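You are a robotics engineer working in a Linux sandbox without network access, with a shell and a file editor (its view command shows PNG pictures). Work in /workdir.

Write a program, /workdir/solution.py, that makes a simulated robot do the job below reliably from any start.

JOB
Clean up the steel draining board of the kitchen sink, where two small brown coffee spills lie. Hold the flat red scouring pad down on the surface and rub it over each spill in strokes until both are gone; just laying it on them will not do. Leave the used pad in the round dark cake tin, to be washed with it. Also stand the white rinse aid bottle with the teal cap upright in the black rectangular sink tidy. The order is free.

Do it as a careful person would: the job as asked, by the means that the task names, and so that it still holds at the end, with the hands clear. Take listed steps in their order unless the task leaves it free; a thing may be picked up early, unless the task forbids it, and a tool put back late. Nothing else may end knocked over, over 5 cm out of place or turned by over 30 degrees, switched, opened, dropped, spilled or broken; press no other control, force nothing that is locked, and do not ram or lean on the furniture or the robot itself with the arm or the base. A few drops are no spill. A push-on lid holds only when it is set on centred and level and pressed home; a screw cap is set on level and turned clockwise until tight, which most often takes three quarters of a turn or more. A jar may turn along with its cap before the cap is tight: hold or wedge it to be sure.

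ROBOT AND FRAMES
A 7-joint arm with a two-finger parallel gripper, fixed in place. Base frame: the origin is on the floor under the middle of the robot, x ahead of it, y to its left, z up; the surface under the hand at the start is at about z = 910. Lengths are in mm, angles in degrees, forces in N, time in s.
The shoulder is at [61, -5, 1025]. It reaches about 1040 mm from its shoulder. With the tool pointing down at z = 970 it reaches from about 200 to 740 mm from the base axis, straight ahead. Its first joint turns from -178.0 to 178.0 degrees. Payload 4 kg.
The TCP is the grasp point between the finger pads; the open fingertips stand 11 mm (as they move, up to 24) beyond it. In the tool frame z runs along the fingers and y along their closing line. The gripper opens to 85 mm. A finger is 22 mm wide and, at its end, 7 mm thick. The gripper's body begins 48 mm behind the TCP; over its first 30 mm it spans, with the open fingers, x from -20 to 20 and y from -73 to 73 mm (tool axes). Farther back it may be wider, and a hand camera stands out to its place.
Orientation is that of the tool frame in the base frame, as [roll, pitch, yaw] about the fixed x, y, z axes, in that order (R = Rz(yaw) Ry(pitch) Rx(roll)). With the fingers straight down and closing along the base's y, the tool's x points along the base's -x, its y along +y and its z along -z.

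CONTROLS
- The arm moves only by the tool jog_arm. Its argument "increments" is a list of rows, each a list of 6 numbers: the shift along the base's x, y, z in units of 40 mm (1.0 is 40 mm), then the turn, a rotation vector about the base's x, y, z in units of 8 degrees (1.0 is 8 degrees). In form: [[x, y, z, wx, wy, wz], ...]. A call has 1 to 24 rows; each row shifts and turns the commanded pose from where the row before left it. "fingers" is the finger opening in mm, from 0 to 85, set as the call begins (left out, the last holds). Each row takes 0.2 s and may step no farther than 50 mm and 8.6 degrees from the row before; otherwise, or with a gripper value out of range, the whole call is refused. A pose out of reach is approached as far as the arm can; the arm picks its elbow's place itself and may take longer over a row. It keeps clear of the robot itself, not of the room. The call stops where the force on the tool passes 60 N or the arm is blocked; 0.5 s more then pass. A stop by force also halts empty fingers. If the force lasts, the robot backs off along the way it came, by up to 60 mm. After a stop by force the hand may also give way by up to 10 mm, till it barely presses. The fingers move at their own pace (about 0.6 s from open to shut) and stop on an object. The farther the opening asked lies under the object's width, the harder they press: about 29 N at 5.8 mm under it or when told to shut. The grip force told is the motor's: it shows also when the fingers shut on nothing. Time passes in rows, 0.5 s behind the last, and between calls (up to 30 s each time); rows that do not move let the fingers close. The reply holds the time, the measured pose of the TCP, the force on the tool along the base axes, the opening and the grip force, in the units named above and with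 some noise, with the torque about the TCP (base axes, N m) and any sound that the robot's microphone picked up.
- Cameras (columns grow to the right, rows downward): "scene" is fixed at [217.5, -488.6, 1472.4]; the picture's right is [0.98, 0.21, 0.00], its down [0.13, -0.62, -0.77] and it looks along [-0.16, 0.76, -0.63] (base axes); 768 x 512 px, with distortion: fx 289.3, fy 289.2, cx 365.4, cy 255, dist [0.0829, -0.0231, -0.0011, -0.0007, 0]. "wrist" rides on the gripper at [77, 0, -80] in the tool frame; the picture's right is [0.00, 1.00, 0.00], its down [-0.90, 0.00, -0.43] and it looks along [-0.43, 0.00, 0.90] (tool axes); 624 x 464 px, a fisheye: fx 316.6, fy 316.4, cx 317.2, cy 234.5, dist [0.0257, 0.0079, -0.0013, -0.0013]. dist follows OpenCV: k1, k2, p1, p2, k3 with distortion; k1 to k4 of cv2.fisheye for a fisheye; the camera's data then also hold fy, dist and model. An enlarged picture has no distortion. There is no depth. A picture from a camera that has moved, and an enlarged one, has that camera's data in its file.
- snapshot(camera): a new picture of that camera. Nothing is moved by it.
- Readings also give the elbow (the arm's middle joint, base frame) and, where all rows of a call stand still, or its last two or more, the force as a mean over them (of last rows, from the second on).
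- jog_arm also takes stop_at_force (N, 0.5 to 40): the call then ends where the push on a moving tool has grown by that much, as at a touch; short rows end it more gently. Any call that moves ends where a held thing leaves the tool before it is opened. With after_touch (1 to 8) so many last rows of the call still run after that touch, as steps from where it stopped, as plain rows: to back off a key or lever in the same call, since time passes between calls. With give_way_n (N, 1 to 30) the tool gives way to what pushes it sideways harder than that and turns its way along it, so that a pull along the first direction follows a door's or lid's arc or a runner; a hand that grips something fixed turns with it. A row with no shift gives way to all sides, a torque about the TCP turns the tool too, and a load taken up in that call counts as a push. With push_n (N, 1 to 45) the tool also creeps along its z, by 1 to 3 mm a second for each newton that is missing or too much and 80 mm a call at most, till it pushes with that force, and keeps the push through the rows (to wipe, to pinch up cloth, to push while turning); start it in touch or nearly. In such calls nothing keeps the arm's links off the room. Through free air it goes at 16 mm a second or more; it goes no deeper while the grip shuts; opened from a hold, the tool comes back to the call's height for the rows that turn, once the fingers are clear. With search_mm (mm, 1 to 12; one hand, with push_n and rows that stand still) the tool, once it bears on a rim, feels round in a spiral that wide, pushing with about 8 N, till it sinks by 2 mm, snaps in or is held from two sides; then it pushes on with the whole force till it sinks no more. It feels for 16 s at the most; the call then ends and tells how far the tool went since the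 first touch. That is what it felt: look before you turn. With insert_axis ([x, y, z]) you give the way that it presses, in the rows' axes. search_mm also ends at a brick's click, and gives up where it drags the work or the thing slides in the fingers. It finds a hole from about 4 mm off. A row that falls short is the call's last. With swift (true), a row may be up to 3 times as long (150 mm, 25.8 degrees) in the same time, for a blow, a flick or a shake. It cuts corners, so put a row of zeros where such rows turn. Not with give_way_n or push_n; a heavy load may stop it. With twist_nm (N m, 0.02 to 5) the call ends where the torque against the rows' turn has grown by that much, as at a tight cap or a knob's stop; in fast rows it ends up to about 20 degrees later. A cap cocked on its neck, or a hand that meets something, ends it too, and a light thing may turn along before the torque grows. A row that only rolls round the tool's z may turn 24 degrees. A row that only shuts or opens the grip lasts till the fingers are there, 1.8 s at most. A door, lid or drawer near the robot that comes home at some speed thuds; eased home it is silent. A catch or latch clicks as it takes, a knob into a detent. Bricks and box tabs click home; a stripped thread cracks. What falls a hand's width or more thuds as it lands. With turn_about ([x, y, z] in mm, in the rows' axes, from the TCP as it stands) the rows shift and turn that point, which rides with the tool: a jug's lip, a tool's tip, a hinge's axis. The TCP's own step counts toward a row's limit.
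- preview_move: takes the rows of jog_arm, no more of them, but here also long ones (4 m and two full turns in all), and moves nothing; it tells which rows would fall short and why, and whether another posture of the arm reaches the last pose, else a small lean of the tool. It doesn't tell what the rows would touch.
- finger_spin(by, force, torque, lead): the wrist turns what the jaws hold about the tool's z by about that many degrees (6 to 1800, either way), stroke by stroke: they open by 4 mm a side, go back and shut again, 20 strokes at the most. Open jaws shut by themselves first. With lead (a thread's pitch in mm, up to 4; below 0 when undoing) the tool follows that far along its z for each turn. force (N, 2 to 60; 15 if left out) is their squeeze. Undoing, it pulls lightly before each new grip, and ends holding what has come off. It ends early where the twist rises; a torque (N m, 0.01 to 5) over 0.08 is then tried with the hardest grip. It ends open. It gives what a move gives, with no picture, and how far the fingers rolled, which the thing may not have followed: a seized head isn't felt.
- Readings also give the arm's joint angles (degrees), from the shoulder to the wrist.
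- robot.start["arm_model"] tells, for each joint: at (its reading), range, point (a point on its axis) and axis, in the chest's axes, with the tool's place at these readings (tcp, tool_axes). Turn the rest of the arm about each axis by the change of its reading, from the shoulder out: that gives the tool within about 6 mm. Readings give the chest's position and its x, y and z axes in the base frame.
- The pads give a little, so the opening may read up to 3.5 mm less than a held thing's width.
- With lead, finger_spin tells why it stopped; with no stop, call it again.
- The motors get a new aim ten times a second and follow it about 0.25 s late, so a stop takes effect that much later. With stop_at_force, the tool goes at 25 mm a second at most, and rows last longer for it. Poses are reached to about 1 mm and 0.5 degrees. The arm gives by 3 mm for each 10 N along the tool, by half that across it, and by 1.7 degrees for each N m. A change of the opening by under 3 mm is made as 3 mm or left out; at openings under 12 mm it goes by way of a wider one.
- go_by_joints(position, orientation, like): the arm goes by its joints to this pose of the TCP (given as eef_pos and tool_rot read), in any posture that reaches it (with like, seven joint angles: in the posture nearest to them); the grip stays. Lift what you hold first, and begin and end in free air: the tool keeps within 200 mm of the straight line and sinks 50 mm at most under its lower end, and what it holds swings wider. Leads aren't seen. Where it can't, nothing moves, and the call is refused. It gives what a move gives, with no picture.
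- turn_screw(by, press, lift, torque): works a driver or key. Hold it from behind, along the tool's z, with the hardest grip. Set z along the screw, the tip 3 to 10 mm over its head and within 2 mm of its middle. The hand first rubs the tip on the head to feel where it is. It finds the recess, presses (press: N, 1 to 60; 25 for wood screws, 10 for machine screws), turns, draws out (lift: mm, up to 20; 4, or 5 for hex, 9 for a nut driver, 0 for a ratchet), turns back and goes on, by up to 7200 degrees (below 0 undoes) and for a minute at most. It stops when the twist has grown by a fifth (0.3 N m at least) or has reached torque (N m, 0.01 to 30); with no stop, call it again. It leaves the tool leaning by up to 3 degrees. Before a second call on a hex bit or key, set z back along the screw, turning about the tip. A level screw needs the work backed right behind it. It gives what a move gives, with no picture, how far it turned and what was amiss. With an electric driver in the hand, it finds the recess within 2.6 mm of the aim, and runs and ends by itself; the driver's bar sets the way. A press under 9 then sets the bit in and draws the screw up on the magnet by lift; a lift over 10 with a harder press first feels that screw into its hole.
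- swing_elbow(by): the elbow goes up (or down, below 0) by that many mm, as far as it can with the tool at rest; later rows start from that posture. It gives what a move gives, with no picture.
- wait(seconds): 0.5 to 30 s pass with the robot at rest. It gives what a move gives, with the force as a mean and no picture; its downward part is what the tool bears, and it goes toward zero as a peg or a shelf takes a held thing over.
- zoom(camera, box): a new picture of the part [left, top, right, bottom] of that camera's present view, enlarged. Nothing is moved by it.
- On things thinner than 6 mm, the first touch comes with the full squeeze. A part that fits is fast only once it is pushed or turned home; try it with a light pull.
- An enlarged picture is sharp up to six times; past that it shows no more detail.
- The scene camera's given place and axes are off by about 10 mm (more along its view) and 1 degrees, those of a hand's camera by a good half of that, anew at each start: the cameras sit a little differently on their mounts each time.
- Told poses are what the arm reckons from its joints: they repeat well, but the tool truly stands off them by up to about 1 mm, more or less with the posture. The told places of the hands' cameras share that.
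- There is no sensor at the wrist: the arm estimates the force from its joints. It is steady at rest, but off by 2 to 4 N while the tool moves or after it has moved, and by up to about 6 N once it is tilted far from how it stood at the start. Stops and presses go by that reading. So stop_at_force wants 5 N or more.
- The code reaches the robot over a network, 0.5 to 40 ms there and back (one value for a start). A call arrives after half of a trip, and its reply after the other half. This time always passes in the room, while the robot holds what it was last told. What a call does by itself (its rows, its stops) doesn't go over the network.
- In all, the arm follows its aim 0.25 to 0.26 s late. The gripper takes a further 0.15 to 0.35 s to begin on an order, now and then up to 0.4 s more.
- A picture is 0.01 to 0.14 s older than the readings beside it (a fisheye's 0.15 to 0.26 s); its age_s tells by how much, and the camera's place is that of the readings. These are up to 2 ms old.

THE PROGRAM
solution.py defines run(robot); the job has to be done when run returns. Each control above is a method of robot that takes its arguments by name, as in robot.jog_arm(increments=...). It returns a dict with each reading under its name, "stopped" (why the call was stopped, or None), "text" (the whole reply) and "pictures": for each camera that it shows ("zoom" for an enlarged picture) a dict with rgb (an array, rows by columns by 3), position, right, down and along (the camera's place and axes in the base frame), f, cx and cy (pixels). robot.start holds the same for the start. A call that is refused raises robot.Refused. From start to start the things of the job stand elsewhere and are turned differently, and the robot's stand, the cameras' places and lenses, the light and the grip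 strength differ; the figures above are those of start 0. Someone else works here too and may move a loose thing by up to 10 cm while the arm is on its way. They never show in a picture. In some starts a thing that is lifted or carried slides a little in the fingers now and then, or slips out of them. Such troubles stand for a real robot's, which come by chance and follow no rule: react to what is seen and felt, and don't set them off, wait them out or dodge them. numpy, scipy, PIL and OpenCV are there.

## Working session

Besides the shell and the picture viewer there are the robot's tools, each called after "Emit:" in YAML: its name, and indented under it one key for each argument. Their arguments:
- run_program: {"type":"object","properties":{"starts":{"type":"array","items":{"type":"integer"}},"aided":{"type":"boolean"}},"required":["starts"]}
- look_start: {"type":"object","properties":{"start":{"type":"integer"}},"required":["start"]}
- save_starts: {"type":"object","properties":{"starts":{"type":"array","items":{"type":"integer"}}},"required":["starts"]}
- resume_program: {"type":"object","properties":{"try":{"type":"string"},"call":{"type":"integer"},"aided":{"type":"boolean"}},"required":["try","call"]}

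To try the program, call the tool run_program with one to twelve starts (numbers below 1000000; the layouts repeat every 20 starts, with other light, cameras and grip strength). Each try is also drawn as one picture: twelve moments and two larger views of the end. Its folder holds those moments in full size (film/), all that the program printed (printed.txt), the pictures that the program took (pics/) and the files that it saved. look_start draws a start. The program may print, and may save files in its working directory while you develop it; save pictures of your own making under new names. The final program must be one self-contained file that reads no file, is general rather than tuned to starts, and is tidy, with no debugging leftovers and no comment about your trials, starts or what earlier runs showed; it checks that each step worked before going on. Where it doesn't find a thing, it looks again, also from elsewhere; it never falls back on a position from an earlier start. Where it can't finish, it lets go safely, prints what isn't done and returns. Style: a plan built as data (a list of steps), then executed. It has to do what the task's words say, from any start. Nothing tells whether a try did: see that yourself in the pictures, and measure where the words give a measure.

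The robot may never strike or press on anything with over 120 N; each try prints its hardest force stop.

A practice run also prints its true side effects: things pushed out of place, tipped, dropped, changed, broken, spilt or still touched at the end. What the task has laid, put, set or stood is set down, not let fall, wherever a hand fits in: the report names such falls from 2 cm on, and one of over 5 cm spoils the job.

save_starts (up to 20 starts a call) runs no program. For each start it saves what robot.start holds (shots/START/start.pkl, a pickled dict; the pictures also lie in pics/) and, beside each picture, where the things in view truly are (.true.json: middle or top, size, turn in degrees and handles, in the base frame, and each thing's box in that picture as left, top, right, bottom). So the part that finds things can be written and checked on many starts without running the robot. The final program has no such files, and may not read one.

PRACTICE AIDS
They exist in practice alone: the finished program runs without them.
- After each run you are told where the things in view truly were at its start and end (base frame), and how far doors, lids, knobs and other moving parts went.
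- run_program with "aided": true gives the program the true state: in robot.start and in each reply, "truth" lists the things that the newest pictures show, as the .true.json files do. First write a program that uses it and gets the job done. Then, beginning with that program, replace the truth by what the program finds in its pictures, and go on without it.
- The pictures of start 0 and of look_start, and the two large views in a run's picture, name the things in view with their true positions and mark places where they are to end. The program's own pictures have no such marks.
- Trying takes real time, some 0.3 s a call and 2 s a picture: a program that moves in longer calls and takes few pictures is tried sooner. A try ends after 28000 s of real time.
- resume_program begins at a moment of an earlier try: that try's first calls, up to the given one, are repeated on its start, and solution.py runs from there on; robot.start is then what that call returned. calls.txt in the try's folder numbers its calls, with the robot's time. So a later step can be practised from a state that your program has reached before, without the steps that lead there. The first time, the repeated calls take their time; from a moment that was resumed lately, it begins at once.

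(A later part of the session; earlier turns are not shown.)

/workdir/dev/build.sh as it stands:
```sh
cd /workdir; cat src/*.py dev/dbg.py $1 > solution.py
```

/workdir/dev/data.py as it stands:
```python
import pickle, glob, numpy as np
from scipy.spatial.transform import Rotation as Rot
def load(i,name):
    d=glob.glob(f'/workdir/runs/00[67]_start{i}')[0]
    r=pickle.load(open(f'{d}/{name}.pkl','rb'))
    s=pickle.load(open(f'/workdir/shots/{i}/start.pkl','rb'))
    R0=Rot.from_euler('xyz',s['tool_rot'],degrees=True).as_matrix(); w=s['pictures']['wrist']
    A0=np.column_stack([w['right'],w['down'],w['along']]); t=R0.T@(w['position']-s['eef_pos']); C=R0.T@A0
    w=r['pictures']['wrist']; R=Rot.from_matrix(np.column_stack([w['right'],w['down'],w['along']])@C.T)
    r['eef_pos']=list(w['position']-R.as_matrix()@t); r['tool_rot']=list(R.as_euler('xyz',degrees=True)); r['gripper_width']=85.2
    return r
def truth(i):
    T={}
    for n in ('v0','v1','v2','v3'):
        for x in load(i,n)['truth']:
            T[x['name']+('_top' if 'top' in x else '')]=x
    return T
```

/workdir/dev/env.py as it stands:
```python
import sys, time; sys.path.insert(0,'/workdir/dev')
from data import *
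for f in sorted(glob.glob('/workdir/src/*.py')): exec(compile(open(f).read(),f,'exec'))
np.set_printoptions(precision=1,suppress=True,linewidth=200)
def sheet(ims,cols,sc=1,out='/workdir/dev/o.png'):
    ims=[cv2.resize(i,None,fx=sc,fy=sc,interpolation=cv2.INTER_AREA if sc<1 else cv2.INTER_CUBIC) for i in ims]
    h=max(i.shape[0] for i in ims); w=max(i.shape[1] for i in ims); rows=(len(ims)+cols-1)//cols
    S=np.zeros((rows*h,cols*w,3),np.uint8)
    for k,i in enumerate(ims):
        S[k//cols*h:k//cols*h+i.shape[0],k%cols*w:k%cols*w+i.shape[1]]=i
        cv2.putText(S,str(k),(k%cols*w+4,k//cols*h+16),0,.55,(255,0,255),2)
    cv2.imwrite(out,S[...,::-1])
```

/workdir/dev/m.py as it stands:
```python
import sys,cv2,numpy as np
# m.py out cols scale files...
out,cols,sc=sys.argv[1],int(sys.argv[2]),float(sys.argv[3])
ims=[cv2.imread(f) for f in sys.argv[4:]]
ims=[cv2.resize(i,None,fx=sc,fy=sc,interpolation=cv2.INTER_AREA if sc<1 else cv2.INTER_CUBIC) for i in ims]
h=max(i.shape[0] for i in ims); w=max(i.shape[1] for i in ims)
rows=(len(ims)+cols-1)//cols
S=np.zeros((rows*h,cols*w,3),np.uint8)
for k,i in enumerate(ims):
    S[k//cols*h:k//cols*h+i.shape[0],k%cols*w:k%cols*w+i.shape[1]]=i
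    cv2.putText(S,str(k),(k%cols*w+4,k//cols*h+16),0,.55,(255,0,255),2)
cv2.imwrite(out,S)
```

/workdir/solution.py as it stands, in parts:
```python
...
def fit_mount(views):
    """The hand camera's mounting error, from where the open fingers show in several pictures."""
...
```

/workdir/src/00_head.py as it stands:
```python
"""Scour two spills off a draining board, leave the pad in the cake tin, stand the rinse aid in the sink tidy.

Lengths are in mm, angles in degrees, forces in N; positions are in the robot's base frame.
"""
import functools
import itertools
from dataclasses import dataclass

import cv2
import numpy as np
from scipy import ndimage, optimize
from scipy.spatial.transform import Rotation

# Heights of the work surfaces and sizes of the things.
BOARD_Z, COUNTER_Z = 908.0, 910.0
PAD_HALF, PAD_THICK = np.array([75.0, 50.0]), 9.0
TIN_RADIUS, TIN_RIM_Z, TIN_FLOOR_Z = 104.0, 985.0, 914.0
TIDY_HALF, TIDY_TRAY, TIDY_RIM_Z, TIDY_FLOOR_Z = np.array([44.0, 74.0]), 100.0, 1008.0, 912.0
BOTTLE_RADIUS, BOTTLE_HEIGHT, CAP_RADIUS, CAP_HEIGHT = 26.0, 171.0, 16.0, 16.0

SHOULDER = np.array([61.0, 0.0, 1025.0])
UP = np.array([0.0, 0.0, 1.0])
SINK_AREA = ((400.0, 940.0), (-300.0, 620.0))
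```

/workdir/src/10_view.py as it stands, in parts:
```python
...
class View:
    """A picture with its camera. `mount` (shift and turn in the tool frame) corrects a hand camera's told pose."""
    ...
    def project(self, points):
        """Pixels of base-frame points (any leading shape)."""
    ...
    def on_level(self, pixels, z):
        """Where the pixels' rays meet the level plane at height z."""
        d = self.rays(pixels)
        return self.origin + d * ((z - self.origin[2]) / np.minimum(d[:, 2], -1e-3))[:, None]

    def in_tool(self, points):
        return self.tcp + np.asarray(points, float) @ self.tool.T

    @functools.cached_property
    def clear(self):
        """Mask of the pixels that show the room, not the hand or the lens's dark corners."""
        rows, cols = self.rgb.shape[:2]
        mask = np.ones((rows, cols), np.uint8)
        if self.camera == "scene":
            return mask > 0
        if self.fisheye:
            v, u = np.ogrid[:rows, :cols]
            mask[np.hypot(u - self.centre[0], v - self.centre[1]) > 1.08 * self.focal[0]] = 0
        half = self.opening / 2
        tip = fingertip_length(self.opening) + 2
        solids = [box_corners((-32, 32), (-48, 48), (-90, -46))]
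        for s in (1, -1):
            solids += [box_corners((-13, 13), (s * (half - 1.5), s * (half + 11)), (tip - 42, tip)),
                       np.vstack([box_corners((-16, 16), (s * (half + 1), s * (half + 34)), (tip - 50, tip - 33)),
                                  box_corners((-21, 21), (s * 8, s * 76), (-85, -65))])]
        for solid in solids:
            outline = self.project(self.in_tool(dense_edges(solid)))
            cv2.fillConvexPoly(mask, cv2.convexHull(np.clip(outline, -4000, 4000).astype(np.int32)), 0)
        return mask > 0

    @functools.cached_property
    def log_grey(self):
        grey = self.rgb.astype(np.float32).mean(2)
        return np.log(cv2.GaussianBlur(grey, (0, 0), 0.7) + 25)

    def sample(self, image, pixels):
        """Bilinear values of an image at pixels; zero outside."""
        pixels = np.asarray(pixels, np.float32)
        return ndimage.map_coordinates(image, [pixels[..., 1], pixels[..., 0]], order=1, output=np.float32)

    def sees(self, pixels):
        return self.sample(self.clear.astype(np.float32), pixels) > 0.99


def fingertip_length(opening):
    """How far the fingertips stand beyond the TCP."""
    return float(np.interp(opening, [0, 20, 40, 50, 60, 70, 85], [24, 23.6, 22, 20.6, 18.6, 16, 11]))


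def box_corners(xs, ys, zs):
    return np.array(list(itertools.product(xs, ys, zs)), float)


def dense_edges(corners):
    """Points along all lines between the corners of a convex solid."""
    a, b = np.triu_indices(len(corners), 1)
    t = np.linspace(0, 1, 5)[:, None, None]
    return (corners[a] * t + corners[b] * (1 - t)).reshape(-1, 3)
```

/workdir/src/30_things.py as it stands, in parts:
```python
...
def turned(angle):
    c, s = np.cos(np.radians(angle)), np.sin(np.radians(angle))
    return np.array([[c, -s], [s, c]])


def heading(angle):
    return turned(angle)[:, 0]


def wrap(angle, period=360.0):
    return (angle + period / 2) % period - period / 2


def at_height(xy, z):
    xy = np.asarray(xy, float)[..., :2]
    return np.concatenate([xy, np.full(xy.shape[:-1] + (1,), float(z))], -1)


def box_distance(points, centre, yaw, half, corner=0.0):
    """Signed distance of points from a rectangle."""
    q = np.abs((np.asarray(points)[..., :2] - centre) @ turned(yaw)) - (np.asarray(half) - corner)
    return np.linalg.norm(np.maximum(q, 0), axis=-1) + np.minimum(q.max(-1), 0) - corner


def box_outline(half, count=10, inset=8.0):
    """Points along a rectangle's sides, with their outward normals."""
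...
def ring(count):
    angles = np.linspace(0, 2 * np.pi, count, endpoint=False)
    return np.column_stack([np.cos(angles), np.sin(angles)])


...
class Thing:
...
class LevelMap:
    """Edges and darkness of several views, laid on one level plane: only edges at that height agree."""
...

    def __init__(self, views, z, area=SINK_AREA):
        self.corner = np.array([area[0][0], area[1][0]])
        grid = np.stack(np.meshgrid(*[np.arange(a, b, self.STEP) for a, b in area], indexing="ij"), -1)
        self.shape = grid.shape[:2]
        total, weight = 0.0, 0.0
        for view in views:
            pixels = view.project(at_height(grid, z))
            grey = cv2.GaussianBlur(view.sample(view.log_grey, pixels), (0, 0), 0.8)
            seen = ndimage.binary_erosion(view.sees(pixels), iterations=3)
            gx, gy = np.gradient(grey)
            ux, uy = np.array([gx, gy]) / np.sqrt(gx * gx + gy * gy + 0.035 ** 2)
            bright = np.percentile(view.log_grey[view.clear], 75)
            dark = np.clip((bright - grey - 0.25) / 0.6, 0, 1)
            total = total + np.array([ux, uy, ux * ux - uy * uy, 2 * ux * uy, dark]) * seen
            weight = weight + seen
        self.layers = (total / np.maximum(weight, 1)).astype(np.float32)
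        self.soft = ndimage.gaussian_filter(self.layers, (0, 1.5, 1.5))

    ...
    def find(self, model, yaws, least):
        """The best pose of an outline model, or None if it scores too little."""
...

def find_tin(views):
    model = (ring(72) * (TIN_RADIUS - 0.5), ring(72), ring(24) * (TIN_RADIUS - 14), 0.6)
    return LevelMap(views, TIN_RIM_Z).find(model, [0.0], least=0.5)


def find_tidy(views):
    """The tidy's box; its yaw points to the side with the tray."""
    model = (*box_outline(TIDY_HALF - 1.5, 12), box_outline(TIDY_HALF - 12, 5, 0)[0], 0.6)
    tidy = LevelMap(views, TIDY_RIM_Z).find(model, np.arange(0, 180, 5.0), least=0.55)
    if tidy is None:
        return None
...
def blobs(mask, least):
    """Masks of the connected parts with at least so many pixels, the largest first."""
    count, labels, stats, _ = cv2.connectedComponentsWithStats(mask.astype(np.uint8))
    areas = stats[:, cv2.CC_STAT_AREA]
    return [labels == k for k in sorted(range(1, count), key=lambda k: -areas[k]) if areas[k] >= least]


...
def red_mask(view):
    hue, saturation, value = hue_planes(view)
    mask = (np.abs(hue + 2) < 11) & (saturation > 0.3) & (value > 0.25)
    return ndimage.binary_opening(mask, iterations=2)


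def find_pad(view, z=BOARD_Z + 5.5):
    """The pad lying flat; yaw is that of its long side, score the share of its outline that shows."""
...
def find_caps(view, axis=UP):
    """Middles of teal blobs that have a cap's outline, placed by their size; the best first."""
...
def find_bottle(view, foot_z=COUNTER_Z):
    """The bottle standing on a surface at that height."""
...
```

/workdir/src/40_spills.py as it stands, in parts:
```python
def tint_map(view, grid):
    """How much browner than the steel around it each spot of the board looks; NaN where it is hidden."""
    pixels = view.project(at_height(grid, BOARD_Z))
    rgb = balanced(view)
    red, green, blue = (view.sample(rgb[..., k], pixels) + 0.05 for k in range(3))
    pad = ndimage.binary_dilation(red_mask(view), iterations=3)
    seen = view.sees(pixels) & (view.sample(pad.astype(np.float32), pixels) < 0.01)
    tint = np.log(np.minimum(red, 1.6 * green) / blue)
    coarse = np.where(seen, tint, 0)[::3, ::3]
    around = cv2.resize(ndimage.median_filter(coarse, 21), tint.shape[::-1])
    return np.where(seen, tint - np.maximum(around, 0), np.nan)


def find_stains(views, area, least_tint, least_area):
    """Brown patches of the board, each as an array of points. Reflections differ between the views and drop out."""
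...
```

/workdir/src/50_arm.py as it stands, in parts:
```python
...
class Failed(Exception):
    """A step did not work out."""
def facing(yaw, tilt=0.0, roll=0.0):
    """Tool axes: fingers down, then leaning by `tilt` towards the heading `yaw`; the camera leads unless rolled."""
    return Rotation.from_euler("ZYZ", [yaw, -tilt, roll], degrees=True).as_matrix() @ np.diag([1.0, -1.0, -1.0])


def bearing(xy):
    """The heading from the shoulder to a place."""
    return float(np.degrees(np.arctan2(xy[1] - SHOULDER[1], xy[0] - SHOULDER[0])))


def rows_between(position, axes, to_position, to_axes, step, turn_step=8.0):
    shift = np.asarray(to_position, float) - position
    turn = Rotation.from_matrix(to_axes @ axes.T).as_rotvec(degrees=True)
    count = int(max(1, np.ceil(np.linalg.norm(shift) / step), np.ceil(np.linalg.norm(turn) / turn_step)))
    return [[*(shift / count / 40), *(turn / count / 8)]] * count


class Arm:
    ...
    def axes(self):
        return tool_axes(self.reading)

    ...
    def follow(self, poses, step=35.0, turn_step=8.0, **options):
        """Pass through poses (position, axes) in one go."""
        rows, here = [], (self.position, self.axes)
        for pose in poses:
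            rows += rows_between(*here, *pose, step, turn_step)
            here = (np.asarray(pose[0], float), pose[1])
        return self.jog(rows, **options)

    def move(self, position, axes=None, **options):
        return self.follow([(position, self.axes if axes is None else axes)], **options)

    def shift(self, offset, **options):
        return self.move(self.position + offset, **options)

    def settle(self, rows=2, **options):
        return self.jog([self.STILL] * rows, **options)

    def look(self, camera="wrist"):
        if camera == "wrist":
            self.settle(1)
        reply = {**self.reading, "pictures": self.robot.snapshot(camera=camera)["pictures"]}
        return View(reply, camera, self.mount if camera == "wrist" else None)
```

```bash
cd /workdir; python3 - <<'E'
import re
p='src/00_head.py'; s=open(p).read()
s=s.replace('''SHOULDER = np.array([61.0, 0.0, 1025.0])
''','''# The arm: its shoulder, the length from wrist to TCP, and how far the wrist reaches with the elbow still bent.
SHOULDER, HAND_LENGTH, WRIST_REACH = np.array([61.0, 0.0, 1025.0]), 310.0, 708.0
''')
open(p,'w').write(s)

p='src/10_view.py'; s=open(p).read()
old=s[s.index("        for solid in solids:\n"):s.index("    @functools.cached_property\n    def log_grey")]
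new='''        for solid in solids:
            mask[self.covered_by(self.in_tool(dense_edges(solid)))] = 0
        return mask > 0

    def covered_by(self, points):
        """Mask of the pixels that a convex solid with these points covers."""
        mask = np.zeros(self.rgb.shape[:2], np.uint8)
        cv2.fillConvexPoly(mask, cv2.convexHull(np.clip(self.project(points), -4000, 4000).astype(np.int32)), 1)
        return mask > 0

'''
s=s.replace(old,new)
open(p,'w').write(s)

p='src/30_things.py'; s=open(p).read()
s=s.replace('''    def __init__(self, views, z, area=SINK_AREA):
''','''    def __init__(self, views, z, area=SINK_AREA, without=None):
''')
s=s.replace('''            total = total + np.array''','''            if without is not None:
                seen &= ~(view.sample(view.covered_by(without).astype(np.float32), pixels) > 0)
            total = total + np.array''')
s=s.replace('''def find_tin(views):
    model = (ring(72) * (TIN_RADIUS - 0.5), ring(72), ring(24) * (TIN_RADIUS - 14), 0.6)
    return LevelMap(views, TIN_RIM_Z).find(model, [0.0], least=0.5)


def find_tidy(views):
    """The tidy's box; its yaw points to the side with the tray."""
    model = (*box_outline(TIDY_HALF - 1.5, 12), box_outline(TIDY_HALF - 12, 5, 0)[0], 0.6)
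    tidy = LevelMap(views, TIDY_RIM_Z).find(model, np.arange(0, 180, 5.0), least=0.55)
''','''def cylinder_points(xy, radius, bottom, top):
    return np.vstack([at_height(xy + ring(24) * radius, z) for z in (bottom, top)])


def find_tin(views):
    model = (ring(72) * (TIN_RADIUS - 0.5), ring(72), ring(24) * (TIN_RADIUS - 14), 0.6)
    return LevelMap(views, TIN_RIM_Z).find(model, [0.0], least=0.5)


def find_tidy(views, tin):
    """The tidy's box; its yaw points to the side with the tray."""
    model = (*box_outline(TIDY_HALF - 1.5, 12), box_outline(TIDY_HALF - 12, 5, 0)[0], 0.6)
    tin_body = None if tin is None else cylinder_points(tin.xy, TIN_RADIUS + 6, BOARD_Z, TIN_RIM_Z)
    tidy = LevelMap(views, TIDY_RIM_Z, without=tin_body).find(model, np.arange(0, 180, 5.0), least=0.55)
''')
open(p,'w').write(s)

p='src/40_spills.py'; s=open(p).read()
s=s.replace('''    pad = ndimage.binary_dilation(red_mask(view), iterations=3)
    seen = view.sees(pixels) & (view.sample(pad.astype(np.float32), pixels) < 0.01)
''','''    pad = sum(blobs(red_mask(view), 1500), np.zeros(rgb.shape[:2], np.float32))
    seen = view.sees(pixels) & (view.sample(cv2.dilate(pad, np.ones((7, 7))), pixels) == 0)
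''')
open(p,'w').write(s)

p='src/50_arm.py'; s=open(p).read()
s=s.replace('''def rows_between(''','''def least_lean(position, at_least=0.0):
    """The smallest outward lean of the tool with which the arm reaches a place."""
    for lean in np.arange(at_least, 70.0):
        wrist = position - facing(bearing(position), lean)[:, 2] * HAND_LENGTH
        if np.linalg.norm(wrist - SHOULDER) <= WRIST_REACH:
            return float(lean)
    return 70.0


def hand_points(position, axes, opening):
    """Points on the outside of the hand: fingers, knuckles, camera and wrist."""
    half = opening / 2
    boxes = [((-11, 11), (-half - 11, half + 11), (-25, fingertip_length(opening))),
             ((-20, 20), (-half - 38, half + 38), (-80, -30)),
             ((-65, 100), (-45, 45), (-130, -68)),
             ((-48, 48), (-48, 48), (-260, -130))]
    return position + np.vstack([dense_edges(box_corners(*box)) for box in boxes]) @ axes.T


def rows_between(''')
open(p,'w').write(s)
E
cat > src/60_job.py <<'E'


# ---------------------------------------------------------------- the job

TRAVEL_Z = 1135.0        # the TCP clears everything on the counter at this height
GRIP_HEIGHT = 152.0      # of the TCP over the bottle's foot: the fingers take the cap and neck
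CARRY_FOOT_Z = 942.0     # the bottle's foot on its way over the counter
RUB_YAW = -90.0          # the hand over the pad: fingers one behind the other, camera to the right
RUB_OPENING, RUB_FORCE, RUB_STROKES = 50.0, 10.0, 7
PINCH_OFFSET, PINCH_FORCE = 17.0, 12.0

OVERVIEW = (np.array([560.0, 140.0, 1220.0]), facing(0, 25))
SINK_VIEWS = [OVERVIEW, ([650, 30, 1190], facing(0, 25)), ([640, 240, 1190], facing(15, 25))]
SPARE_SINK_VIEWS = [([480, -60, 1230], facing(-10, 35)), ([480, 300, 1230], facing(10, 35))]
COUNTER_VIEWS = [([330, 330, 1200], facing(52, 48)), ([540, 400, 1200], facing(42, 45)),
                 ([330, 520, 1200], facing(65, 40)), ([170, 380, 1200], facing(78, 45))]


class Job:
    """What is known of the things, and the actions that the plan is made of."""

    def __init__(self, robot):
        self.arm = Arm(robot)
        self.tin = self.tidy = self.bottle = self.pad = None
        self.spills, self.stains = [], []
        self.bottle_lean, self.cap_in_hand = 50.0, None

    # ---- looking round

    def rise(self):
        if self.arm.position[2] < TRAVEL_Z - 5:
            self.arm.move(at_height(self.arm.position, TRAVEL_Z))

    def look_from(self, position, axes, **options):
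        self.arm.move(position, axes, **options)
        return self.arm.look()

    def unfold(self):
        """Bring the hand over the sink with its camera leading, so that the last joint can turn both ways."""
        arm = self.arm
        arm.move(at_height(arm.position, 1230), fingers=85)
        angles = Rotation.from_matrix(OVERVIEW[1]).as_euler("xyz", degrees=True)
        arm.reading = arm.robot.go_by_joints(position=OVERVIEW[0].tolist(), orientation=angles.tolist(),
                                             like=[-15, 15, 0, 70, 0, 70, -15])
        if np.linalg.norm(arm.position - OVERVIEW[0]) > 20:
            raise Failed("the hand did not get over the sink")

    def survey(self):
        """Calibrate the hand camera, then find the tin and the tidy."""
        views = [self.look_from(*pose) for pose in SINK_VIEWS]
        self.arm.mount = fit_mount(views)[0]
        views = [View(view.reply, mount=self.arm.mount) for view in views]
        if not self.note_fixtures(views):
            if not self.note_fixtures([self.look_from(*pose) for pose in SPARE_SINK_VIEWS]):
                raise Failed("the cake tin or the sink tidy is not to be seen")

    def note_fixtures(self, views):
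        """Update the places of the tin and the tidy; whether both showed."""
        tin = find_tin(views)
        self.tin = tin or self.tin
        tidy = find_tidy(views, self.tin)
        self.tidy = tidy or self.tidy
        print("fixtures", tin, tidy)
        return bool(tin and tidy)

    def clearance(self, points):
        """The least distance of the points from the tin, the tidy, its tray and the bottle in it."""
        xy, z, tidy = points[:, :2], points[:, 2], self.tidy
        tray = tidy.xy + heading(tidy.yaw) * TIDY_TRAY / 2
        prisms = [(np.linalg.norm(xy - self.tin.xy, axis=1) - TIN_RADIUS, TIN_RIM_Z),
                  (box_distance(xy, tidy.xy, tidy.yaw, TIDY_HALF), TIDY_RIM_Z),
                  (box_distance(xy, tray, tidy.yaw, [TIDY_TRAY / 2, TIDY_HALF[1] + 1]), TIDY_FLOOR_Z + 8)]
        if self.bottle:
            prisms.append((np.linalg.norm(xy - self.bottle.xy, axis=1) - BOTTLE_RADIUS, self.bottle.z + BOTTLE_HEIGHT))
        return min(np.maximum(beside, z - top).min() for beside, top in prisms)

    # ---- the bottle

    def bottle_pose(self, xy, foot_z):
        return at_height(xy, foot_z + GRIP_HEIGHT), facing(bearing(xy), self.bottle_lean)

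    def bottle_in_tidy(self, bottle):
        return box_distance(bottle.xy, self.tidy.xy, self.tidy.yaw, TIDY_HALF) < -BOTTLE_RADIUS / 2

    def seek_bottle(self):
        self.rise()
        for pose in COUNTER_VIEWS + SINK_VIEWS[::-1]:
            self.bottle = find_bottle(self.look_from(*pose, fingers=85))
            if self.bottle:
                return
        raise Failed("the bottle is not to be seen")

    def grip_bottle(self):
        """Come down over the cap in stages, checking its place at each, and shut the fingers on it."""
        arm = self.arm
        for _ in range(4):
            self.bottle_lean = max(least_lean(at_height(xy, z + GRIP_HEIGHT), 50.0) for xy, z in
                                   ((self.bottle.xy, COUNTER_Z + 130), (self.tidy.xy, TIDY_RIM_Z + 30)))
            for height, leeway in ((130, 25), (50, 12), (0, 3.5)):
                aim = self.bottle
                gently = {} if height else {"stop_at_force": 8}
                stopped = arm.move(*self.bottle_pose(aim.xy, aim.z + height), **gently)
                self.bottle = find_bottle(arm.look())
                print("bottle", height, self.bottle)
                if stopped or not self.bottle or np.linalg.norm(self.bottle.xy - aim.xy) > leeway:
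                    break
            else:
                arm.settle(5, fingers=0)
                if not CAP_RADIUS * 2 - 8 < arm.opening < CAP_RADIUS * 2 + 5:
                    raise Failed("the fingers did not shut on the cap")
                self.cap_in_hand = self.cap_offset(arm.look())
                return
            arm.move(at_height(arm.position, aim.z + GRIP_HEIGHT + 130))
            self.bottle = self.bottle or find_bottle(arm.look())
            if not self.bottle:
                self.seek_bottle()
        raise Failed("the hand did not get round the cap")

    def cap_offset(self, view):
        """The cap's middle in the tool frame."""
        caps = [(cap - view.tcp) @ view.tool for cap in find_caps(view)]
        print("caps", caps)
        return next((cap for cap in caps if np.linalg.norm(cap) < 45), None)

    def carry(self, poses, **options):
        """Move with a thing in the fingers, which must still be there afterwards."""
        stopped = self.arm.follow(poses, **options)
        if stopped or self.arm.opening < 0.8:
            raise Failed(f"the carrying broke off: {stopped or 'the fingers are empty'}")

    def look_past_bottle(self):
        view = self.arm.look()
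        top = view.tcp[2] - GRIP_HEIGHT + BOTTLE_HEIGHT
        view.clear[view.covered_by(cylinder_points(view.tcp[:2], BOTTLE_RADIUS + 3, top - BOTTLE_HEIGHT, top - 35))] = False
        view.clear[view.covered_by(cylinder_points(view.tcp[:2], CAP_RADIUS + 3, top - 35, top))] = False
        return view

    def carry_bottle(self):
        """Keep low over the counter and the board, then lift in front of the tidy."""
        start = self.arm.position[:2]
        self.bottle = None
        lane = min(self.tin.xy[0] - TIN_RADIUS, self.tidy.xy[0] - 90) - BOTTLE_RADIUS - 45
        route = np.vstack([np.linspace(start, [lane, start[1]], 3),
                           np.linspace([lane, start[1]], [lane, self.tidy.xy[1]], 5)[1:]])
        self.carry([self.bottle_pose(start, CARRY_FOOT_Z)], step=10)
        self.cap_offset(self.arm.look())
        self.carry([self.bottle_pose(xy, CARRY_FOOT_Z) for xy in route[1:]], step=30)
        self.cap_offset(self.arm.look())
        self.carry([self.bottle_pose(route[-1], TIDY_RIM_Z + 30)], step=25)

    def set_down_bottle(self):
        """Lower the bottle into the middle of the tidy until it stands, and let go."""
        arm = self.arm
        self.note_fixtures([self.look_past_bottle()])
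        xy = self.tidy.xy
        self.carry([self.bottle_pose(xy, TIDY_RIM_Z + 30)], step=25)
        self.cap_offset(arm.look())
        stopped = arm.move(*self.bottle_pose(xy, TIDY_FLOOR_Z + 25), stop_at_force=7)
        stopped = stopped or arm.move(*self.bottle_pose(xy, TIDY_FLOOR_Z - 12), step=3, stop_at_force=5)
        foot_z = arm.position[2] - GRIP_HEIGHT
        print("foot", foot_z, stopped)
        if not stopped or foot_z > TIDY_FLOOR_Z + 28:
            raise Failed("the bottle did not come to stand on the tidy's floor")
        self.note_fixtures([self.look_past_bottle()])
        arm.settle(4, fingers=70)
        arm.shift([0, 0, 90], step=20)

    def check_bottle(self):
        self.bottle = find_bottle(self.arm.look(), TIDY_FLOOR_Z)
        print("bottle", self.bottle)
        if not (self.bottle and self.bottle_in_tidy(self.bottle)):
            raise Failed("the bottle does not stand in the tidy")

    # ---- the pad

    def rub_clearance(self, xy, tool_yaw, pad_yaw, opening=RUB_OPENING):
        """The room left round the hand and the pad, with the hand pressing on the pad's middle."""
        hand = hand_points(at_height(xy, BOARD_Z + 25), facing(tool_yaw), opening)
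        pad = at_height(box_outline(PAD_HALF, 6, 0)[0] @ turned(pad_yaw).T + xy, BOARD_Z)
        return self.clearance(hand), self.clearance(pad)

    def seek_pad(self):
        self.rise()
        for pose in SINK_VIEWS + SPARE_SINK_VIEWS:
            view = self.look_from(*pose, fingers=85)
            self.pad = find_pad(view)
            if self.pad:
                return view
        raise Failed("the pad is not to be seen")

    def touch_pad(self, grasp, opening, force):
        """Set the fingertips on the pad. `grasp` gives the hand's place and yaw for a pad, which is checked on the way."""
        arm = self.arm
        for _ in range(4):
            for z, leeway in ((1030, 25), (962, 10), (None, 8)):
                aim = self.pad
                xy, yaw = grasp(aim)
                if z:
                    stopped = arm.move(at_height(xy, z), facing(yaw), fingers=opening)
                else:
                    stopped = not arm.move(at_height(xy, BOARD_Z), facing(yaw), step=4, stop_at_force=5)
                self.pad = find_pad(arm.look())
                print("pad", z, self.pad)
                if stopped or not self.pad or np.linalg.norm(self.pad.xy - aim.xy) > leeway \
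                        or abs(wrap(self.pad.yaw - aim.yaw, 180)) > leeway:
                    break
            else:
                arm.settle(4, push_n=force)
                return
            self.rise()
            self.pad = find_pad(arm.look())
            if not self.pad:
                self.seek_pad()
            xy, yaw = grasp(self.pad)
            arm.move(at_height(xy, TRAVEL_Z), facing(yaw))
        raise Failed("the fingers did not get onto the pad")

    def slide_pad(self, stations):
        """Drag the pressed pad through places (xy, tool yaw)."""
        z = self.arm.position[2]
        stopped = self.arm.follow([(at_height(xy, z), facing(yaw)) for xy, yaw in stations],
                                  step=20, turn_step=5, push_n=RUB_FORCE)
        if stopped:
            raise Failed(f"the rubbing broke off: {stopped}")

    def board_area(self):
        ys = [self.tin.xy[1], self.tidy.xy[1]]
        return (SINK_AREA[0][0] + 20, max(self.tin.xy[0], self.tidy.xy[0])), (min(ys) - 170, max(ys) + 110)

    def seek_spills(self):
        """Find the spills, as far as the pad lets them show."""
        self.rise()
        (near, far), (right, left) = area = self.board_area()
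        views = [self.look_from([near + 50, y, 1170], facing(0, 25), fingers=85)
                 for y in np.linspace(right + 150, left - 150, 3)]
        self.note_fixtures(views)
        self.pad = find_pad(views[1])
        self.spills = self.spills or find_stains(views, area, 0.35, 200)[:2]
        print("spills", [(s.min(0), s.max(0)) for s in self.spills], self.pad)
        if not self.spills:
            raise Failed("no spill is to be seen")
        if not self.pad:
            self.seek_pad()

    def parking_place(self):
        """A place for the pad between the spills."""
        middles = [spill.mean(0) for spill in self.spills]
        y = np.mean(middles, 0)[1] if len(middles) > 1 else (self.tin.xy[1] + self.tidy.xy[1]) / 2
        places = [np.array([np.mean(middles, 0)[0] - back, y]) for back in range(10, 60, 5)]
        return max(places, key=lambda xy: min(20, *self.rub_clearance(xy, RUB_YAW, 90, 85)))

    def parking_route(self, pad):
        """Stations (xy, tool yaw) that bring the pad to its parking place, its long side along the board."""
        park, turn = self.parking_place(), wrap(90 - pad.yaw, 180)
        routes = []
        for back, last_yaw in itertools.product(range(0, 70, 10), RUB_YAW + np.array([0, -15, 15, -30, 30, -45, 45, -60])):
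            first_yaw, pivot = last_yaw - turn, park - [back, 0]
            if -152 < first_yaw < 10:
                corner = np.array([min(pad.xy[0], pivot[0]), pad.xy[1]])
                route = [(pad.xy, first_yaw), (corner, first_yaw), (pivot, first_yaw), (pivot, last_yaw), (park, last_yaw)]
                states = [np.r_[xy, yaw] for xy, yaw in route]
                room = np.array([self.rub_clearance(state[:2], state[2], pad.yaw + state[2] - first_yaw)
                                 for a, b in zip(states, states[1:]) for state in np.linspace(a, b, 6)])
                score = min(room[:, 0].min(), 20) + min(room[:, 1].min(), 15) + min(room[12:, 1].min(), 15)
                routes.append((round(score), route))
        print("route", max(routes, key=lambda route: route[0]))
        return max(routes, key=lambda route: route[0])[1]

    def park_pad(self):
        """Slide the pad between the spills and turn it along the board, unless it lies so already."""
        for _ in range(3):
            if np.linalg.norm(self.pad.xy - self.parking_place()) < 15 and abs(wrap(self.pad.yaw - 90, 180)) < 12:
                return
            route = self.parking_route(self.pad)
            if self.arm.position[2] > 1040:
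                self.arm.move(at_height(route[0][0], TRAVEL_Z), facing(route[0][1]))
            self.touch_pad(lambda pad: self.parking_route(pad)[0], RUB_OPENING, RUB_FORCE)
            route = self.parking_route(self.pad)
            drift = wrap(np.degrees(np.arctan2(*self.arm.axes[1::-1, 0])) - route[0][1])
            self.slide_pad([(xy, yaw + drift) for xy, yaw in route[1:]])
            self.arm.move(at_height(self.arm.position, 1030))
            self.pad = find_pad(self.arm.look())
            if not self.pad:
                self.seek_pad()
        raise Failed("the pad did not follow the fingers")

    def inspect_board(self):
        """Look closely for brown on the board."""
        self.rise()
        spots = np.vstack(self.spills)
        (near, right), (far, left) = spots.min(0), spots.max(0)
        area = (near - 50, far + 40), (right - 90, left + 90)
        views = [self.look_from([near - 50, y, 1120], facing(0, 25), fingers=85) for y in np.linspace(right + 30, left - 30, 3)]
        self.stains = find_stains(views, area, 0.12, 60)
        self.pad = find_pad(views[1]) or self.pad
        print("stains", [(s.min(0), s.max(0), len(s) * 4) for s in self.stains], self.pad)

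    def scour(self):
        """Rub to and fro over each stain, then slide the pad back between them."""
        park = self.parking_place()
        self.arm.move(at_height(self.pad.xy, TRAVEL_Z), facing(RUB_YAW))
        self.touch_pad(lambda pad: (pad.xy, RUB_YAW), RUB_OPENING, RUB_FORCE)
        for stain in self.stains:
            x, y = (stain.min(0) + stain.max(0)) / 2
            outward = 1 if y > park[1] else -1
            ends = (y - 60 * outward, y + 25 * outward)
            sweep = np.linspace(park[1], ends[1], 8)
            lane = max((x - back for back in range(0, 45, 3)),
                       key=lambda x: min(12, *(min(self.rub_clearance([x, y], RUB_YAW, 90)) for y in sweep)))
            print("lane", lane, x, ends)
            self.slide_pad([([lane, y], RUB_YAW) for y in (park[1], *ends * RUB_STROKES)] + [([lane, park[1]], RUB_YAW)])
            pad = find_pad(self.arm.look())
            print("pad", pad, self.arm.position)
            if not pad or np.linalg.norm(pad.xy - self.arm.position[:2]) > 25:
                raise Failed("the pad did not follow the fingers")
        self.slide_pad([(park, RUB_YAW)])

    def clean_board(self):
        self.inspect_board()
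        for _ in range(3):
            if not self.stains:
                return
            self.park_pad()
            self.scour()
            self.inspect_board()
        if self.stains:
            raise Failed("some brown is left on the board")

    def pinch_pad(self):
        """One finger presses on the pad, the other takes its near edge, and they fold it up between them."""
        def grasp(pad):
            yaw = RUB_YAW + wrap(pad.yaw - RUB_YAW, 180)
            return pad.xy - heading(yaw + 90) * PINCH_OFFSET, yaw

        arm = self.arm
        if arm.position[2] > 1040:
            arm.move(at_height(grasp(self.pad)[0], TRAVEL_Z), facing(RUB_YAW))
        self.touch_pad(grasp, 85, PINCH_FORCE)
        arm.settle(6, push_n=PINCH_FORCE, fingers=0)
        self.carry([(arm.position + [0, 0, 40], arm.axes)], step=10)
        print("pinch", arm.opening)

    def tin_pose(self, back, z):
        """The hand over the tin, so far short of its middle, leaning as little as the reach allows."""
        course = bearing(self.tin.xy)
        position = at_height(self.tin.xy - heading(course) * back, z)
        return position, facing(course, least_lean(position, 12.0), RUB_YAW)

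    def carry_pad(self):
        arm = self.arm
        self.carry([(at_height(arm.position, 1020), arm.axes)], step=15)
        arm.look()
        before = self.tin_pose(TIN_RADIUS + 110, 1020)
        self.carry([before, (at_height(before[0], 1100), before[1])], step=25)
        self.tin = find_tin([arm.look()]) or self.tin
        print("tin", self.tin)
        self.carry([self.tin_pose(25, 1100)], step=25)
        arm.look()

    def lay_pad(self):
        arm = self.arm
        self.carry([self.tin_pose(25, 1010)], step=15)
        arm.look()
        arm.move(*self.tin_pose(25, TIN_FLOOR_Z + 30), stop_at_force=8)
        arm.look()
        arm.settle(4, fingers=40)
        arm.look()
        arm.follow([self.tin_pose(25, 1010), self.tin_pose(25, TRAVEL_Z)], step=15)

    def check_pad(self):
        view = self.look_from(at_height(self.tin.xy - [90, 0], 1170), facing(0, 30), fingers=85)
        self.tin = find_tin([view]) or self.tin
        red = blobs(red_mask(view) & view.clear, 1500)
        inside = view.covered_by(cylinder_points(self.tin.xy, TIN_RADIUS, TIN_RIM_Z, TIN_RIM_Z))
        if not red or (red[0] & inside).sum() < 0.97 * red[0].sum():
            raise Failed("the pad does not lie in the tin")

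    def withdraw(self):
        self.rise()
        self.look_from(*OVERVIEW, fingers=85)

    def let_go(self):
        """Set down whatever is held, open the fingers and lift the hand."""
        arm = self.arm
        if arm.reading["grip_force"] > 2 and arm.opening > 0.8:
            arm.move(at_height(arm.position, BOARD_Z + 30), stop_at_force=6)
        arm.settle(4, fingers=max(60.0, min(arm.opening, 85.0)))
        self.rise()


# ---------------------------------------------------------------- the plan

@dataclass
class Step:
    goal: str
    actions: list
    tries: int = 3
    vital: bool = False


def build_plan(job):
    return [
        Step("find the cake tin and the sink tidy", [job.unfold, job.survey], tries=2, vital=True),
        Step("stand the rinse aid bottle in the sink tidy",
             [job.seek_bottle, job.grip_bottle, job.carry_bottle, job.set_down_bottle, job.check_bottle]),
        Step("scour the spills off the draining board", [job.seek_spills, job.park_pad, job.clean_board]),
        Step("leave the pad in the cake tin",
             [job.seek_pad, job.park_pad, job.pinch_pad, job.carry_pad, job.lay_pad, job.check_pad]),
        Step("draw the hand back", [job.withdraw], tries=1),
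    ]


def attempt(step, job, errors):
    """Run a step's actions, from the first again after a failure; the last failure, or None."""
    failure = None
    for _ in range(step.tries):
        try:
            for action in step.actions:
                action()
            return None
        except errors as error:
            failure = error
            print(f"{step.goal}: {error}")
            job.let_go()
    return failure


def run(robot):
    job = Job(robot)
    plan, undone = build_plan(job), []
    for index, step in enumerate(plan):
        if attempt(step, job, (Failed, robot.Refused)):
            undone += plan[index:] if step.vital else [step]
            if step.vital:
                break
    print("\n".join(f"Not done: {step.goal}" for step in undone) or "The job is done.")
E
cat > dev/main.py <<'E'
_run = run
def run(robot):
    _run(Spy(robot))
E
cat > dev/dbg.py <<'E'

# ---- development aids
import pickle, builtins
np.set_printoptions(precision=1,suppress=True,linewidth=200)
_log=open('log.txt','w')
def print(*a,**k):
    builtins.print(*a,**k); builtins.print('##',*a,file=_log,flush=True)
Thing.__repr__=lambda s:f'<{s.xy[0]:.1f},{s.xy[1]:.1f} yaw {s.yaw:.0f} s {s.score:.2f}>'
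class Spy:
    def __init__(s,r): s.r=r; s.start=r.start; s.Refused=r.Refused; s.n=0; s.reading=r.start; s.truth={}; s.f=_log
    def __getattr__(s,name):
        def call(**k):
            s.n+=1; l=getattr(s.r,name)(**k)
            for x in l.get('truth') or []: s.truth[x['name']+('_top' if 'top' in x else '')]=x
            if 'eef_pos' in l:
                s.reading=l
                o={a:b for a,b in k.items() if a not in('increments','orientation','like')}
                builtins.print(s.n,name[:3],len(k.get('increments',[])),o or '','t',l['clock'],'p',l['eef_pos'],'r',[round(x) for x in l['tool_rot']],'F',l['wrist_force'],'w',l['gripper_width'],l['grip_force'],'q',[int(q) for q in l['joint angles']],str(l['stopped'])[:60] if l['stopped'] else '',[x[:90] for x in l['text'].split('\n') if 'sound' in x or 'short' in x or 'hear' in x] or '',file=s.f,flush=True)
            elif l.get('pictures'):
                pickle.dump({**s.reading,'pictures':l['pictures'],'truth':l.get('truth')},open(f'view{s.n:03d}.pkl','wb'))
                builtins.print(s.n,'snap',[(x['name'][:9],x.get('centre'),x.get('corners',x.get('yaw')),x.get('tilt')) for x in l.get('truth') or [] if x['name'] in ('scouring pad','rinse aid bottle','sink tidy','cake tin') and 'top' not in x],file=s.f,flush=True)
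            return l
        return call
E
sh dev/build.sh dev/main.py; python3 -c "
import ast;ast.parse(open('solution.py').read())"; cat > dev/t9.py <<'E'
exec(open('/workdir/dev/env.py').read())
print(facing(-90), facing(0,0,-90))
M=pickle.load(open('/workdir/dev/mounts.pkl','rb'))
class R: start={}
for i in range(20):
    m=M[i]; m=m[0] if isinstance(m,tuple) else m
    vs=[View(load(i,n),mount=m) for n in ('v0','v1','v2')]
    j=Job(R); t=time.time(); j.note_fixtures(vs[:1]); t1=time.time()-t
    off=j.tin.xy-[722,239] if i!=19 else np.zeros(2)
    j.spills=[np.array([[540,-50]])+off,np.array([[538,203]])+off]; j.bottle=Thing(j.tidy.xy,z=912)
    t=time.time(); r=j.parking_route(find_pad(vs[0])); print(i,t1,time.time()-t, j.parking_place()-off)
E
python3 dev/t9.py | cut -c1-330
```

```text
[[ 0. -1.  0.]
 [-1. -0.  0.]
 [ 0.  0. -1.]] [[ 0. -1.  0.]
 [-1. -0.  0.]
 [ 0.  0. -1.]]
fixtures Thing(xy=array([713.2, 236.8]), yaw=np.float64(1.6768475146244484), z=0.0, score=np.float64(0.9672680315210568)) Thing(xy=array([700.6, -25.6]), yaw=np.float64(104.04140101610028), z=0.0, score=np.float64(1.1963970451301664))
route (50, [(array([508.2,  30.3]), np.float64(-134.83086508417927)), (array([500.2,  30.3]), np.float64(-134.83086508417927)), (array([500.2,  74.3]), np.float64(-134.83086508417927)), (array([500.2,  74.3]), np.float64(-45.0)), (array([520.2,  74.3]), np.float64(-45.0))])
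0 0.6479322910308838 0.23047637939453125 [529.   76.5]
fixtures Thing(xy=array([726.5, 343. ]), yaw=np.float64(-1.8231840536445547), z=0.0, score=np.float64(0.9910193920927948)) Thing(xy=array([688. ,  78.9]), yaw=np.float64(68.15437931984172), z=0.0, score=np.float64(1.2419655708503101))
route (31, [(array([510.5, 128.5]), np.float64(-149.08119818744785)), (array([510.5, 128.5]), np.float64(-149.08119818744785)), (array([533.5, 180.5]), np.float64(-149.08119818744785)), (array([533.5, 180.5]), np.float64(-60.0)), (array([533.5, 180.5]), np.float64(-60.0))])
1 0.5943021774291992 0.22048401832580566 [529.   76.5]
fixtures Thing(xy=array([728.7, 296.3]), yaw=np.float64(-8.020942435338089), z=0.0, score=np.float64(0.9508531655578215)) Thing(xy=array([688.9,  39.3]), yaw=np.float64(18.746994204344333), z=0.0, score=np.float64(1.285054764229207))
route (42, [(array([512.5,  82.4]), np.float64(-149.63251790359755)), (array([512.5,  82.4]), np.float64(-149.63251790359755)), (array([530.7, 133.8]), np.float64(-149.63251790359755)), (array([530.7, 133.8]), np.float64(-60.0)), (array([530.7, 133.8]), np.float64(-60.0))])
2 0.657097578048706 0.22020912170410156 [524.   76.5]
fixtures Thing(xy=array([723. , 290.6]), yaw=np.float64(6.074572157980018), z=0.0, score=np.float64(0.962723941659478)) Thing(xy=array([735. ,  26.7]), yaw=np.float64(-174.2474675560739), z=0.0, score=np.float64(1.2225194735826235))
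route (50, [(array([507.3,  77.8]), np.float64(-149.7434848589387)), (array([507.3,  77.8]), np.float64(-149.7434848589387)), (array([530. , 128.1]), np.float64(-149.7434848589387)), (array([530. , 128.1]), np.float64(-60.0)), (array([530. , 128.1]), np.float64(-60.0))])
3 0.6090075969696045 0.2363429069519043 [529.   76.5]
fixtures Thing(xy=array([769.6, 287.1]), yaw=np.float64(-0.08229061586498243), z=0.0, score=np.float64(0.8833200086852302)) Thing(xy=array([743.8,  17.6]), yaw=np.float64(3.1323189946149057), z=0.0, score=np.float64(1.2208862892439223))
route (50, [(array([556.2,  74.5]), np.float64(-149.68250327652407)), (array([556.2,  74.5]), np.float64(-149.68250327652407)), (array([576.6, 124.6]), np.float64(-149.68250327652407)), (array([576.6, 124.6]), np.float64(-60.0)), (array([576.6, 124.6]), np.float64(-60.0))])
4 0.6552345752716064 0.2466130256652832 [529.   76.5]
fixtures Thing(xy=array([773.9, 290.2]), yaw=np.float64(3.7124604763422733), z=0.0, score=np.float64(0.9471972943908642)) Thing(xy=array([773.4,  18.3]), yaw=np.float64(179.40345719894708), z=0.0, score=np.float64(1.0757647557423577))
route (50, [(array([564.2,  90.5]), np.float64(-18.52329244010079)), (array([564.2,  90.5]), np.float64(-18.52329244010079)), (array([570.9, 127.7]), np.float64(-18.52329244010079)), (array([570.9, 127.7]), np.float64(-90.0)), (array([580.9, 127.7]), np.float64(-90.0))])
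5 0.6267011165618896 0.5447885990142822 [529.   76.5]
fixtures Thing(xy=array([779.1, 343.3]), yaw=np.float64(0.3181514409981675), z=0.0, score=np.float64(1.0029102386027764)) Thing(xy=array([743.8,  85. ]), yaw=np.float64(70.2477006725513), z=0.0, score=np.float64(1.0484902484916865))
route (31, [(array([562.5, 128.4]), np.float64(-149.67422949231292)), (array([562.5, 128.4]), np.float64(-149.67422949231292)), (array([586.1, 180.8]), np.float64(-149.67422949231292)), (array([586.1, 180.8]), np.float64(-60.0)), (array([586.1, 180.8]), np.float64(-60.0))])
6 0.6201727390289307 0.23575949668884277 [529.   76.5]
fixtures Thing(xy=array([714.7, 234.7]), yaw=np.float64(6.53201043593417), z=0.0, score=np.float64(0.9898275050465974)) Thing(xy=array([732.4, -50.6]), yaw=np.float64(158.53149595730036), z=0.0, score=np.float64(1.2256763523304224))
route (50, [(array([507.6,  46.1]), np.float64(-84.45821381110005)), (array([507.6,  46.1]), np.float64(-84.45821381110005)), (array([521.7,  72.2]), np.float64(-84.45821381110005)), (array([521.7,  72.2]), np.float64(-90.0)), (array([521.7,  72.2]), np.float64(-90.0))])
7 0.6053922176361084 0.6761279106140137 [529.   76.5]
fixtures Thing(xy=array([724.5, 339.7]), yaw=np.float64(-0.31032495095782775), z=0.0, score=np.float64(0.9748024364116018)) Thing(xy=array([726.7,  80.5]), yaw=np.float64(130.58512213607094), z=0.0, score=np.float64(1.1336558160910037))
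route (50, [(array([509.4, 126.2]), np.float64(-149.42093194385592)), (array([509.4, 126.2]), np.float64(-149.42093194385592)), (array([511.5, 177.2]), np.float64(-149.42093194385592)), (array([511.5, 177.2]), np.float64(-60.0)), (array([531.5, 177.2]), np.float64(-60.0))])
8 0.5639679431915283 0.22945356369018555 [529.   76.5]
fixtures Thing(xy=array([716.7, 233.2]), yaw=np.float64(4.539525656098434), z=0.0, score=np.float64(0.9951199195090202)) Thing(xy=array([733.1, -12. ]), yaw=np.float64(-86.2994249499489), z=0.0, score=np.float64(1.084030830720393))
route (50, [(array([512.1,  26.5]), np.float64(-0.32231413900387906)), (array([512.1,  26.5]), np.float64(-0.32231413900387906)), (array([523.7,  70.7]), np.float64(-0.32231413900387906)), (array([523.7,  70.7]), np.float64(-90.0)), (array([523.7,  70.7]), np.float64(-90.0))])
9 0.5617213249206543 0.4338867664337158 [529.   76.5]
fixtures Thing(xy=array([775.4, 339.4]), yaw=np.float64(-5.17850326043778), z=0.0, score=np.float64(0.9969504491385204)) Thing(xy=array([821.5, 118.1]), yaw=np.float64(179.5751763405226), z=0.0, score=np.float64(0.9757989310274514))
route (50, [(array([576.6, 125.7]), np.float64(-115.30195904593148)), (array([576.6, 125.7]), np.float64(-115.30195904593148)), (array([582.4, 176.9]), np.float64(-115.30195904593148)), (array([582.4, 176.9]), np.float64(-90.0)), (array([582.4, 176.9]), np.float64(-90.0))])
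10 0.5771870613098145 0.5362820625305176 [529.   76.5]
fixtures Thing(xy=array([726.9, 292.6]), yaw=np.float64(6.418657182070409), z=0.0, score=np.float64(0.9793756607117623)) Thing(xy=array([733.9,  68.7]), yaw=np.float64(-162.10644200747674), z=0.0, score=np.float64(1.1803846103660782))
route (50, [(array([525.9,  87. ]), np.float64(-65.16356948574088)), (array([523.9,  87. ]), np.float64(-65.16356948574088)), (array([523.9, 130.1]), np.float64(-65.16356948574088)), (array([523.9, 130.1]), np.float64(-90.0)), (array([533.9, 130.1]), np.float64(-90.0))])
11 0.5685155391693115 0.713878870010376 [529.   76.5]
fixtures Thing(xy=array([730.5, 292.2]), yaw=np.float64(0.5456389806053696), z=0.0, score=np.float64(0.972264858660046)) Thing(xy=array([696.,  31.]), yaw=np.float64(-73.90830309781802), z=0.0, score=np.float64(1.1542477155720023))
route (50, [(array([513. ,  78.7]), np.float64(-60.02523115344334)), (array([497.5,  78.7]), np.float64(-60.02523115344334)), (array([497.5, 129.7]), np.float64(-60.02523115344334)), (array([497.5, 129.7]), np.float64(-150.0)), (array([537.5, 129.7]), np.float64(-150.0))])
12 0.5808799266815186 0.4660353660583496 [529.   76.5]
fixtures Thing(xy=array([775.8, 344.3]), yaw=np.float64(-6.993503852386696), z=0.0, score=np.float64(1.0389916031411148)) Thing(xy=array([770.4, 116. ]), yaw=np.float64(-106.837643590754), z=0.0, score=np.float64(0.8363761891418475))
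route (50, [(array([559.8, 121.7]), np.float64(-104.56375964894102)), (array([559.8, 121.7]), np.float64(-104.56375964894102)), (array([582.8, 181.8]), np.float64(-104.56375964894102)), (array([582.8, 181.8]), np.float64(-90.0)), (array([582.8, 181.8]), np.float64(-90.0))])
13 0.5850458145141602 0.6161682605743408 [529.   76.5]
fixtures Thing(xy=array([776.1, 340.6]), yaw=np.float64(-5.633005748756627), z=0.0, score=np.float64(1.035590525405819)) Thing(xy=array([806. ,  98.6]), yaw=np.float64(174.881970405483), z=0.0, score=np.float64(1.2542497077909587))
route (50, [(array([560.6, 126.9]), np.float64(-149.45926786821303)), (array([560.6, 126.9]), np.float64(-149.45926786821303)), (array([583.1, 178.1]), np.float64(-149.45926786821303)), (array([583.1, 178.1]), np.float64(-60.0)), (array([583.1, 178.1]), np.float64(-60.0))])
14 0.5922455787658691 0.24498796463012695 [529.   76.5]
fixtures Thing(xy=array([715.4, 236.2]), yaw=np.float64(0.20029671718782335), z=0.0, score=np.float64(0.999238847483673)) Thing(xy=array([730.8, -31. ]), yaw=np.float64(164.8096198308869), z=0.0, score=np.float64(1.066480355836393))
route (50, [(array([516.4,  19. ]), np.float64(-59.293963079672096)), (array([516.4,  19. ]), np.float64(-59.293963079672096)), (array([522.4,  73.7]), np.float64(-59.293963079672096)), (array([522.4,  73.7]), np.float64(-90.0)), (array([522.4,  73.7]), np.float64(-90.0))])
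15 0.5449848175048828 0.6856949329376221 [529.   76.5]
fixtures Thing(xy=array([777.5, 295.4]), yaw=np.float64(1.0019347824536946), z=0.0, score=np.float64(0.9749050138705329)) Thing(xy=array([738.3,  47.2]), yaw=np.float64(-72.54573568592923), z=0.0, score=np.float64(1.1144641446937344))
route (31, [(array([559.6,  82.5]), np.float64(-134.70573279266995)), (array([559.6,  82.5]), np.float64(-134.70573279266995)), (array([564.5, 132.9]), np.float64(-134.70573279266995)), (array([564.5, 132.9]), np.float64(-45.0)), (array([584.5, 132.9]), np.float64(-45.0))])
16 0.6055397987365723 0.2403278350830078 [529.   76.5]
fixtures Thing(xy=array([710.7, 237.3]), yaw=np.float64(-1.6551121580153558), z=0.0, score=np.float64(0.9477157902724969)) Thing(xy=array([675.6, -27.5]), yaw=np.float64(16.560457098143587), z=0.0, score=np.float64(1.099492463229713))
route (50, [(array([515.2,  20.4]), np.float64(-72.8021488364895)), (array([515.2,  20.4]), np.float64(-72.8021488364895)), (array([517.7,  74.8]), np.float64(-72.8021488364895)), (array([517.7,  74.8]), np.float64(-90.0)), (array([517.7,  74.8]), np.float64(-90.0))])
17 0.5494210720062256 0.6697847843170166 [529.   76.5]
fixtures Thing(xy=array([709.7, 282.8]), yaw=np.float64(1.2835961590304734), z=0.0, score=np.float64(0.8821365231652825)) Thing(xy=array([718.7,  75.9]), yaw=np.float64(-170.64127912296578), z=0.0, score=np.float64(1.192623661593247))
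route (50, [(array([506.7,  80. ]), np.float64(-149.68597982969965)), (array([496.7,  80. ]), np.float64(-149.68597982969965)), (array([496.7, 120.3]), np.float64(-149.68597982969965)), (array([496.7, 120.3]), np.float64(-60.0)), (array([516.7, 120.3]), np.float64(-60.0))])
18 0.544405460357666 0.23236870765686035 [529.   76.5]
fixtures Thing(xy=array([722.6, 171.4]), yaw=np.float64(0.6918184826113303), z=0.0, score=np.float64(0.8011132050626764)) Thing(xy=array([773.9, -60.7]), yaw=np.float64(173.89420429813413), z=0.0, score=np.float64(1.3202244527766775))
route (50, [(array([492.4,  21.1]), np.float64(-81.85184140650858)), (array([492.4,  21.1]), np.float64(-81.85184140650858)), (array([529. ,  76.5]), np.float64(-81.85184140650858)), (array([529. ,  76.5]), np.float64(-90.0)), (array([529. ,  76.5]), np.float64(-90.0))])
19 0.5091781616210938 0.662785530090332 [529.   76.5]
```

```bash
cd /workdir; cat > dev/t10.py <<'E'
exec(open('/workdir/dev/env.py').read())
ims=[]
for n in ('g180_0','g90_0','g90_60'):
    r=pickle.load(open(f'/workdir/runs/005_start0/{n}.pkl','rb'))
    print(type(r), r.keys() if isinstance(r,dict) else [type(x) for x in r])
E
python3 dev/t10.py; python3 dev/m.py dev/o.png 3 0.8 runs/005_start0/pics/02[158]_zoom.png
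```

```text
<class 'dict'> dict_keys(['stopped', 'text', '1.86 times; it has an f, cx and cy of its own', 'truth', 'pictures'])
<class 'dict'> dict_keys(['stopped', 'text', '1.86 times; it has an f, cx and cy of its own', 'truth', 'pictures'])
<class 'dict'> dict_keys(['stopped', 'text', '1.86 times; it has an f, cx and cy of its own', 'truth', 'pictures'])
```

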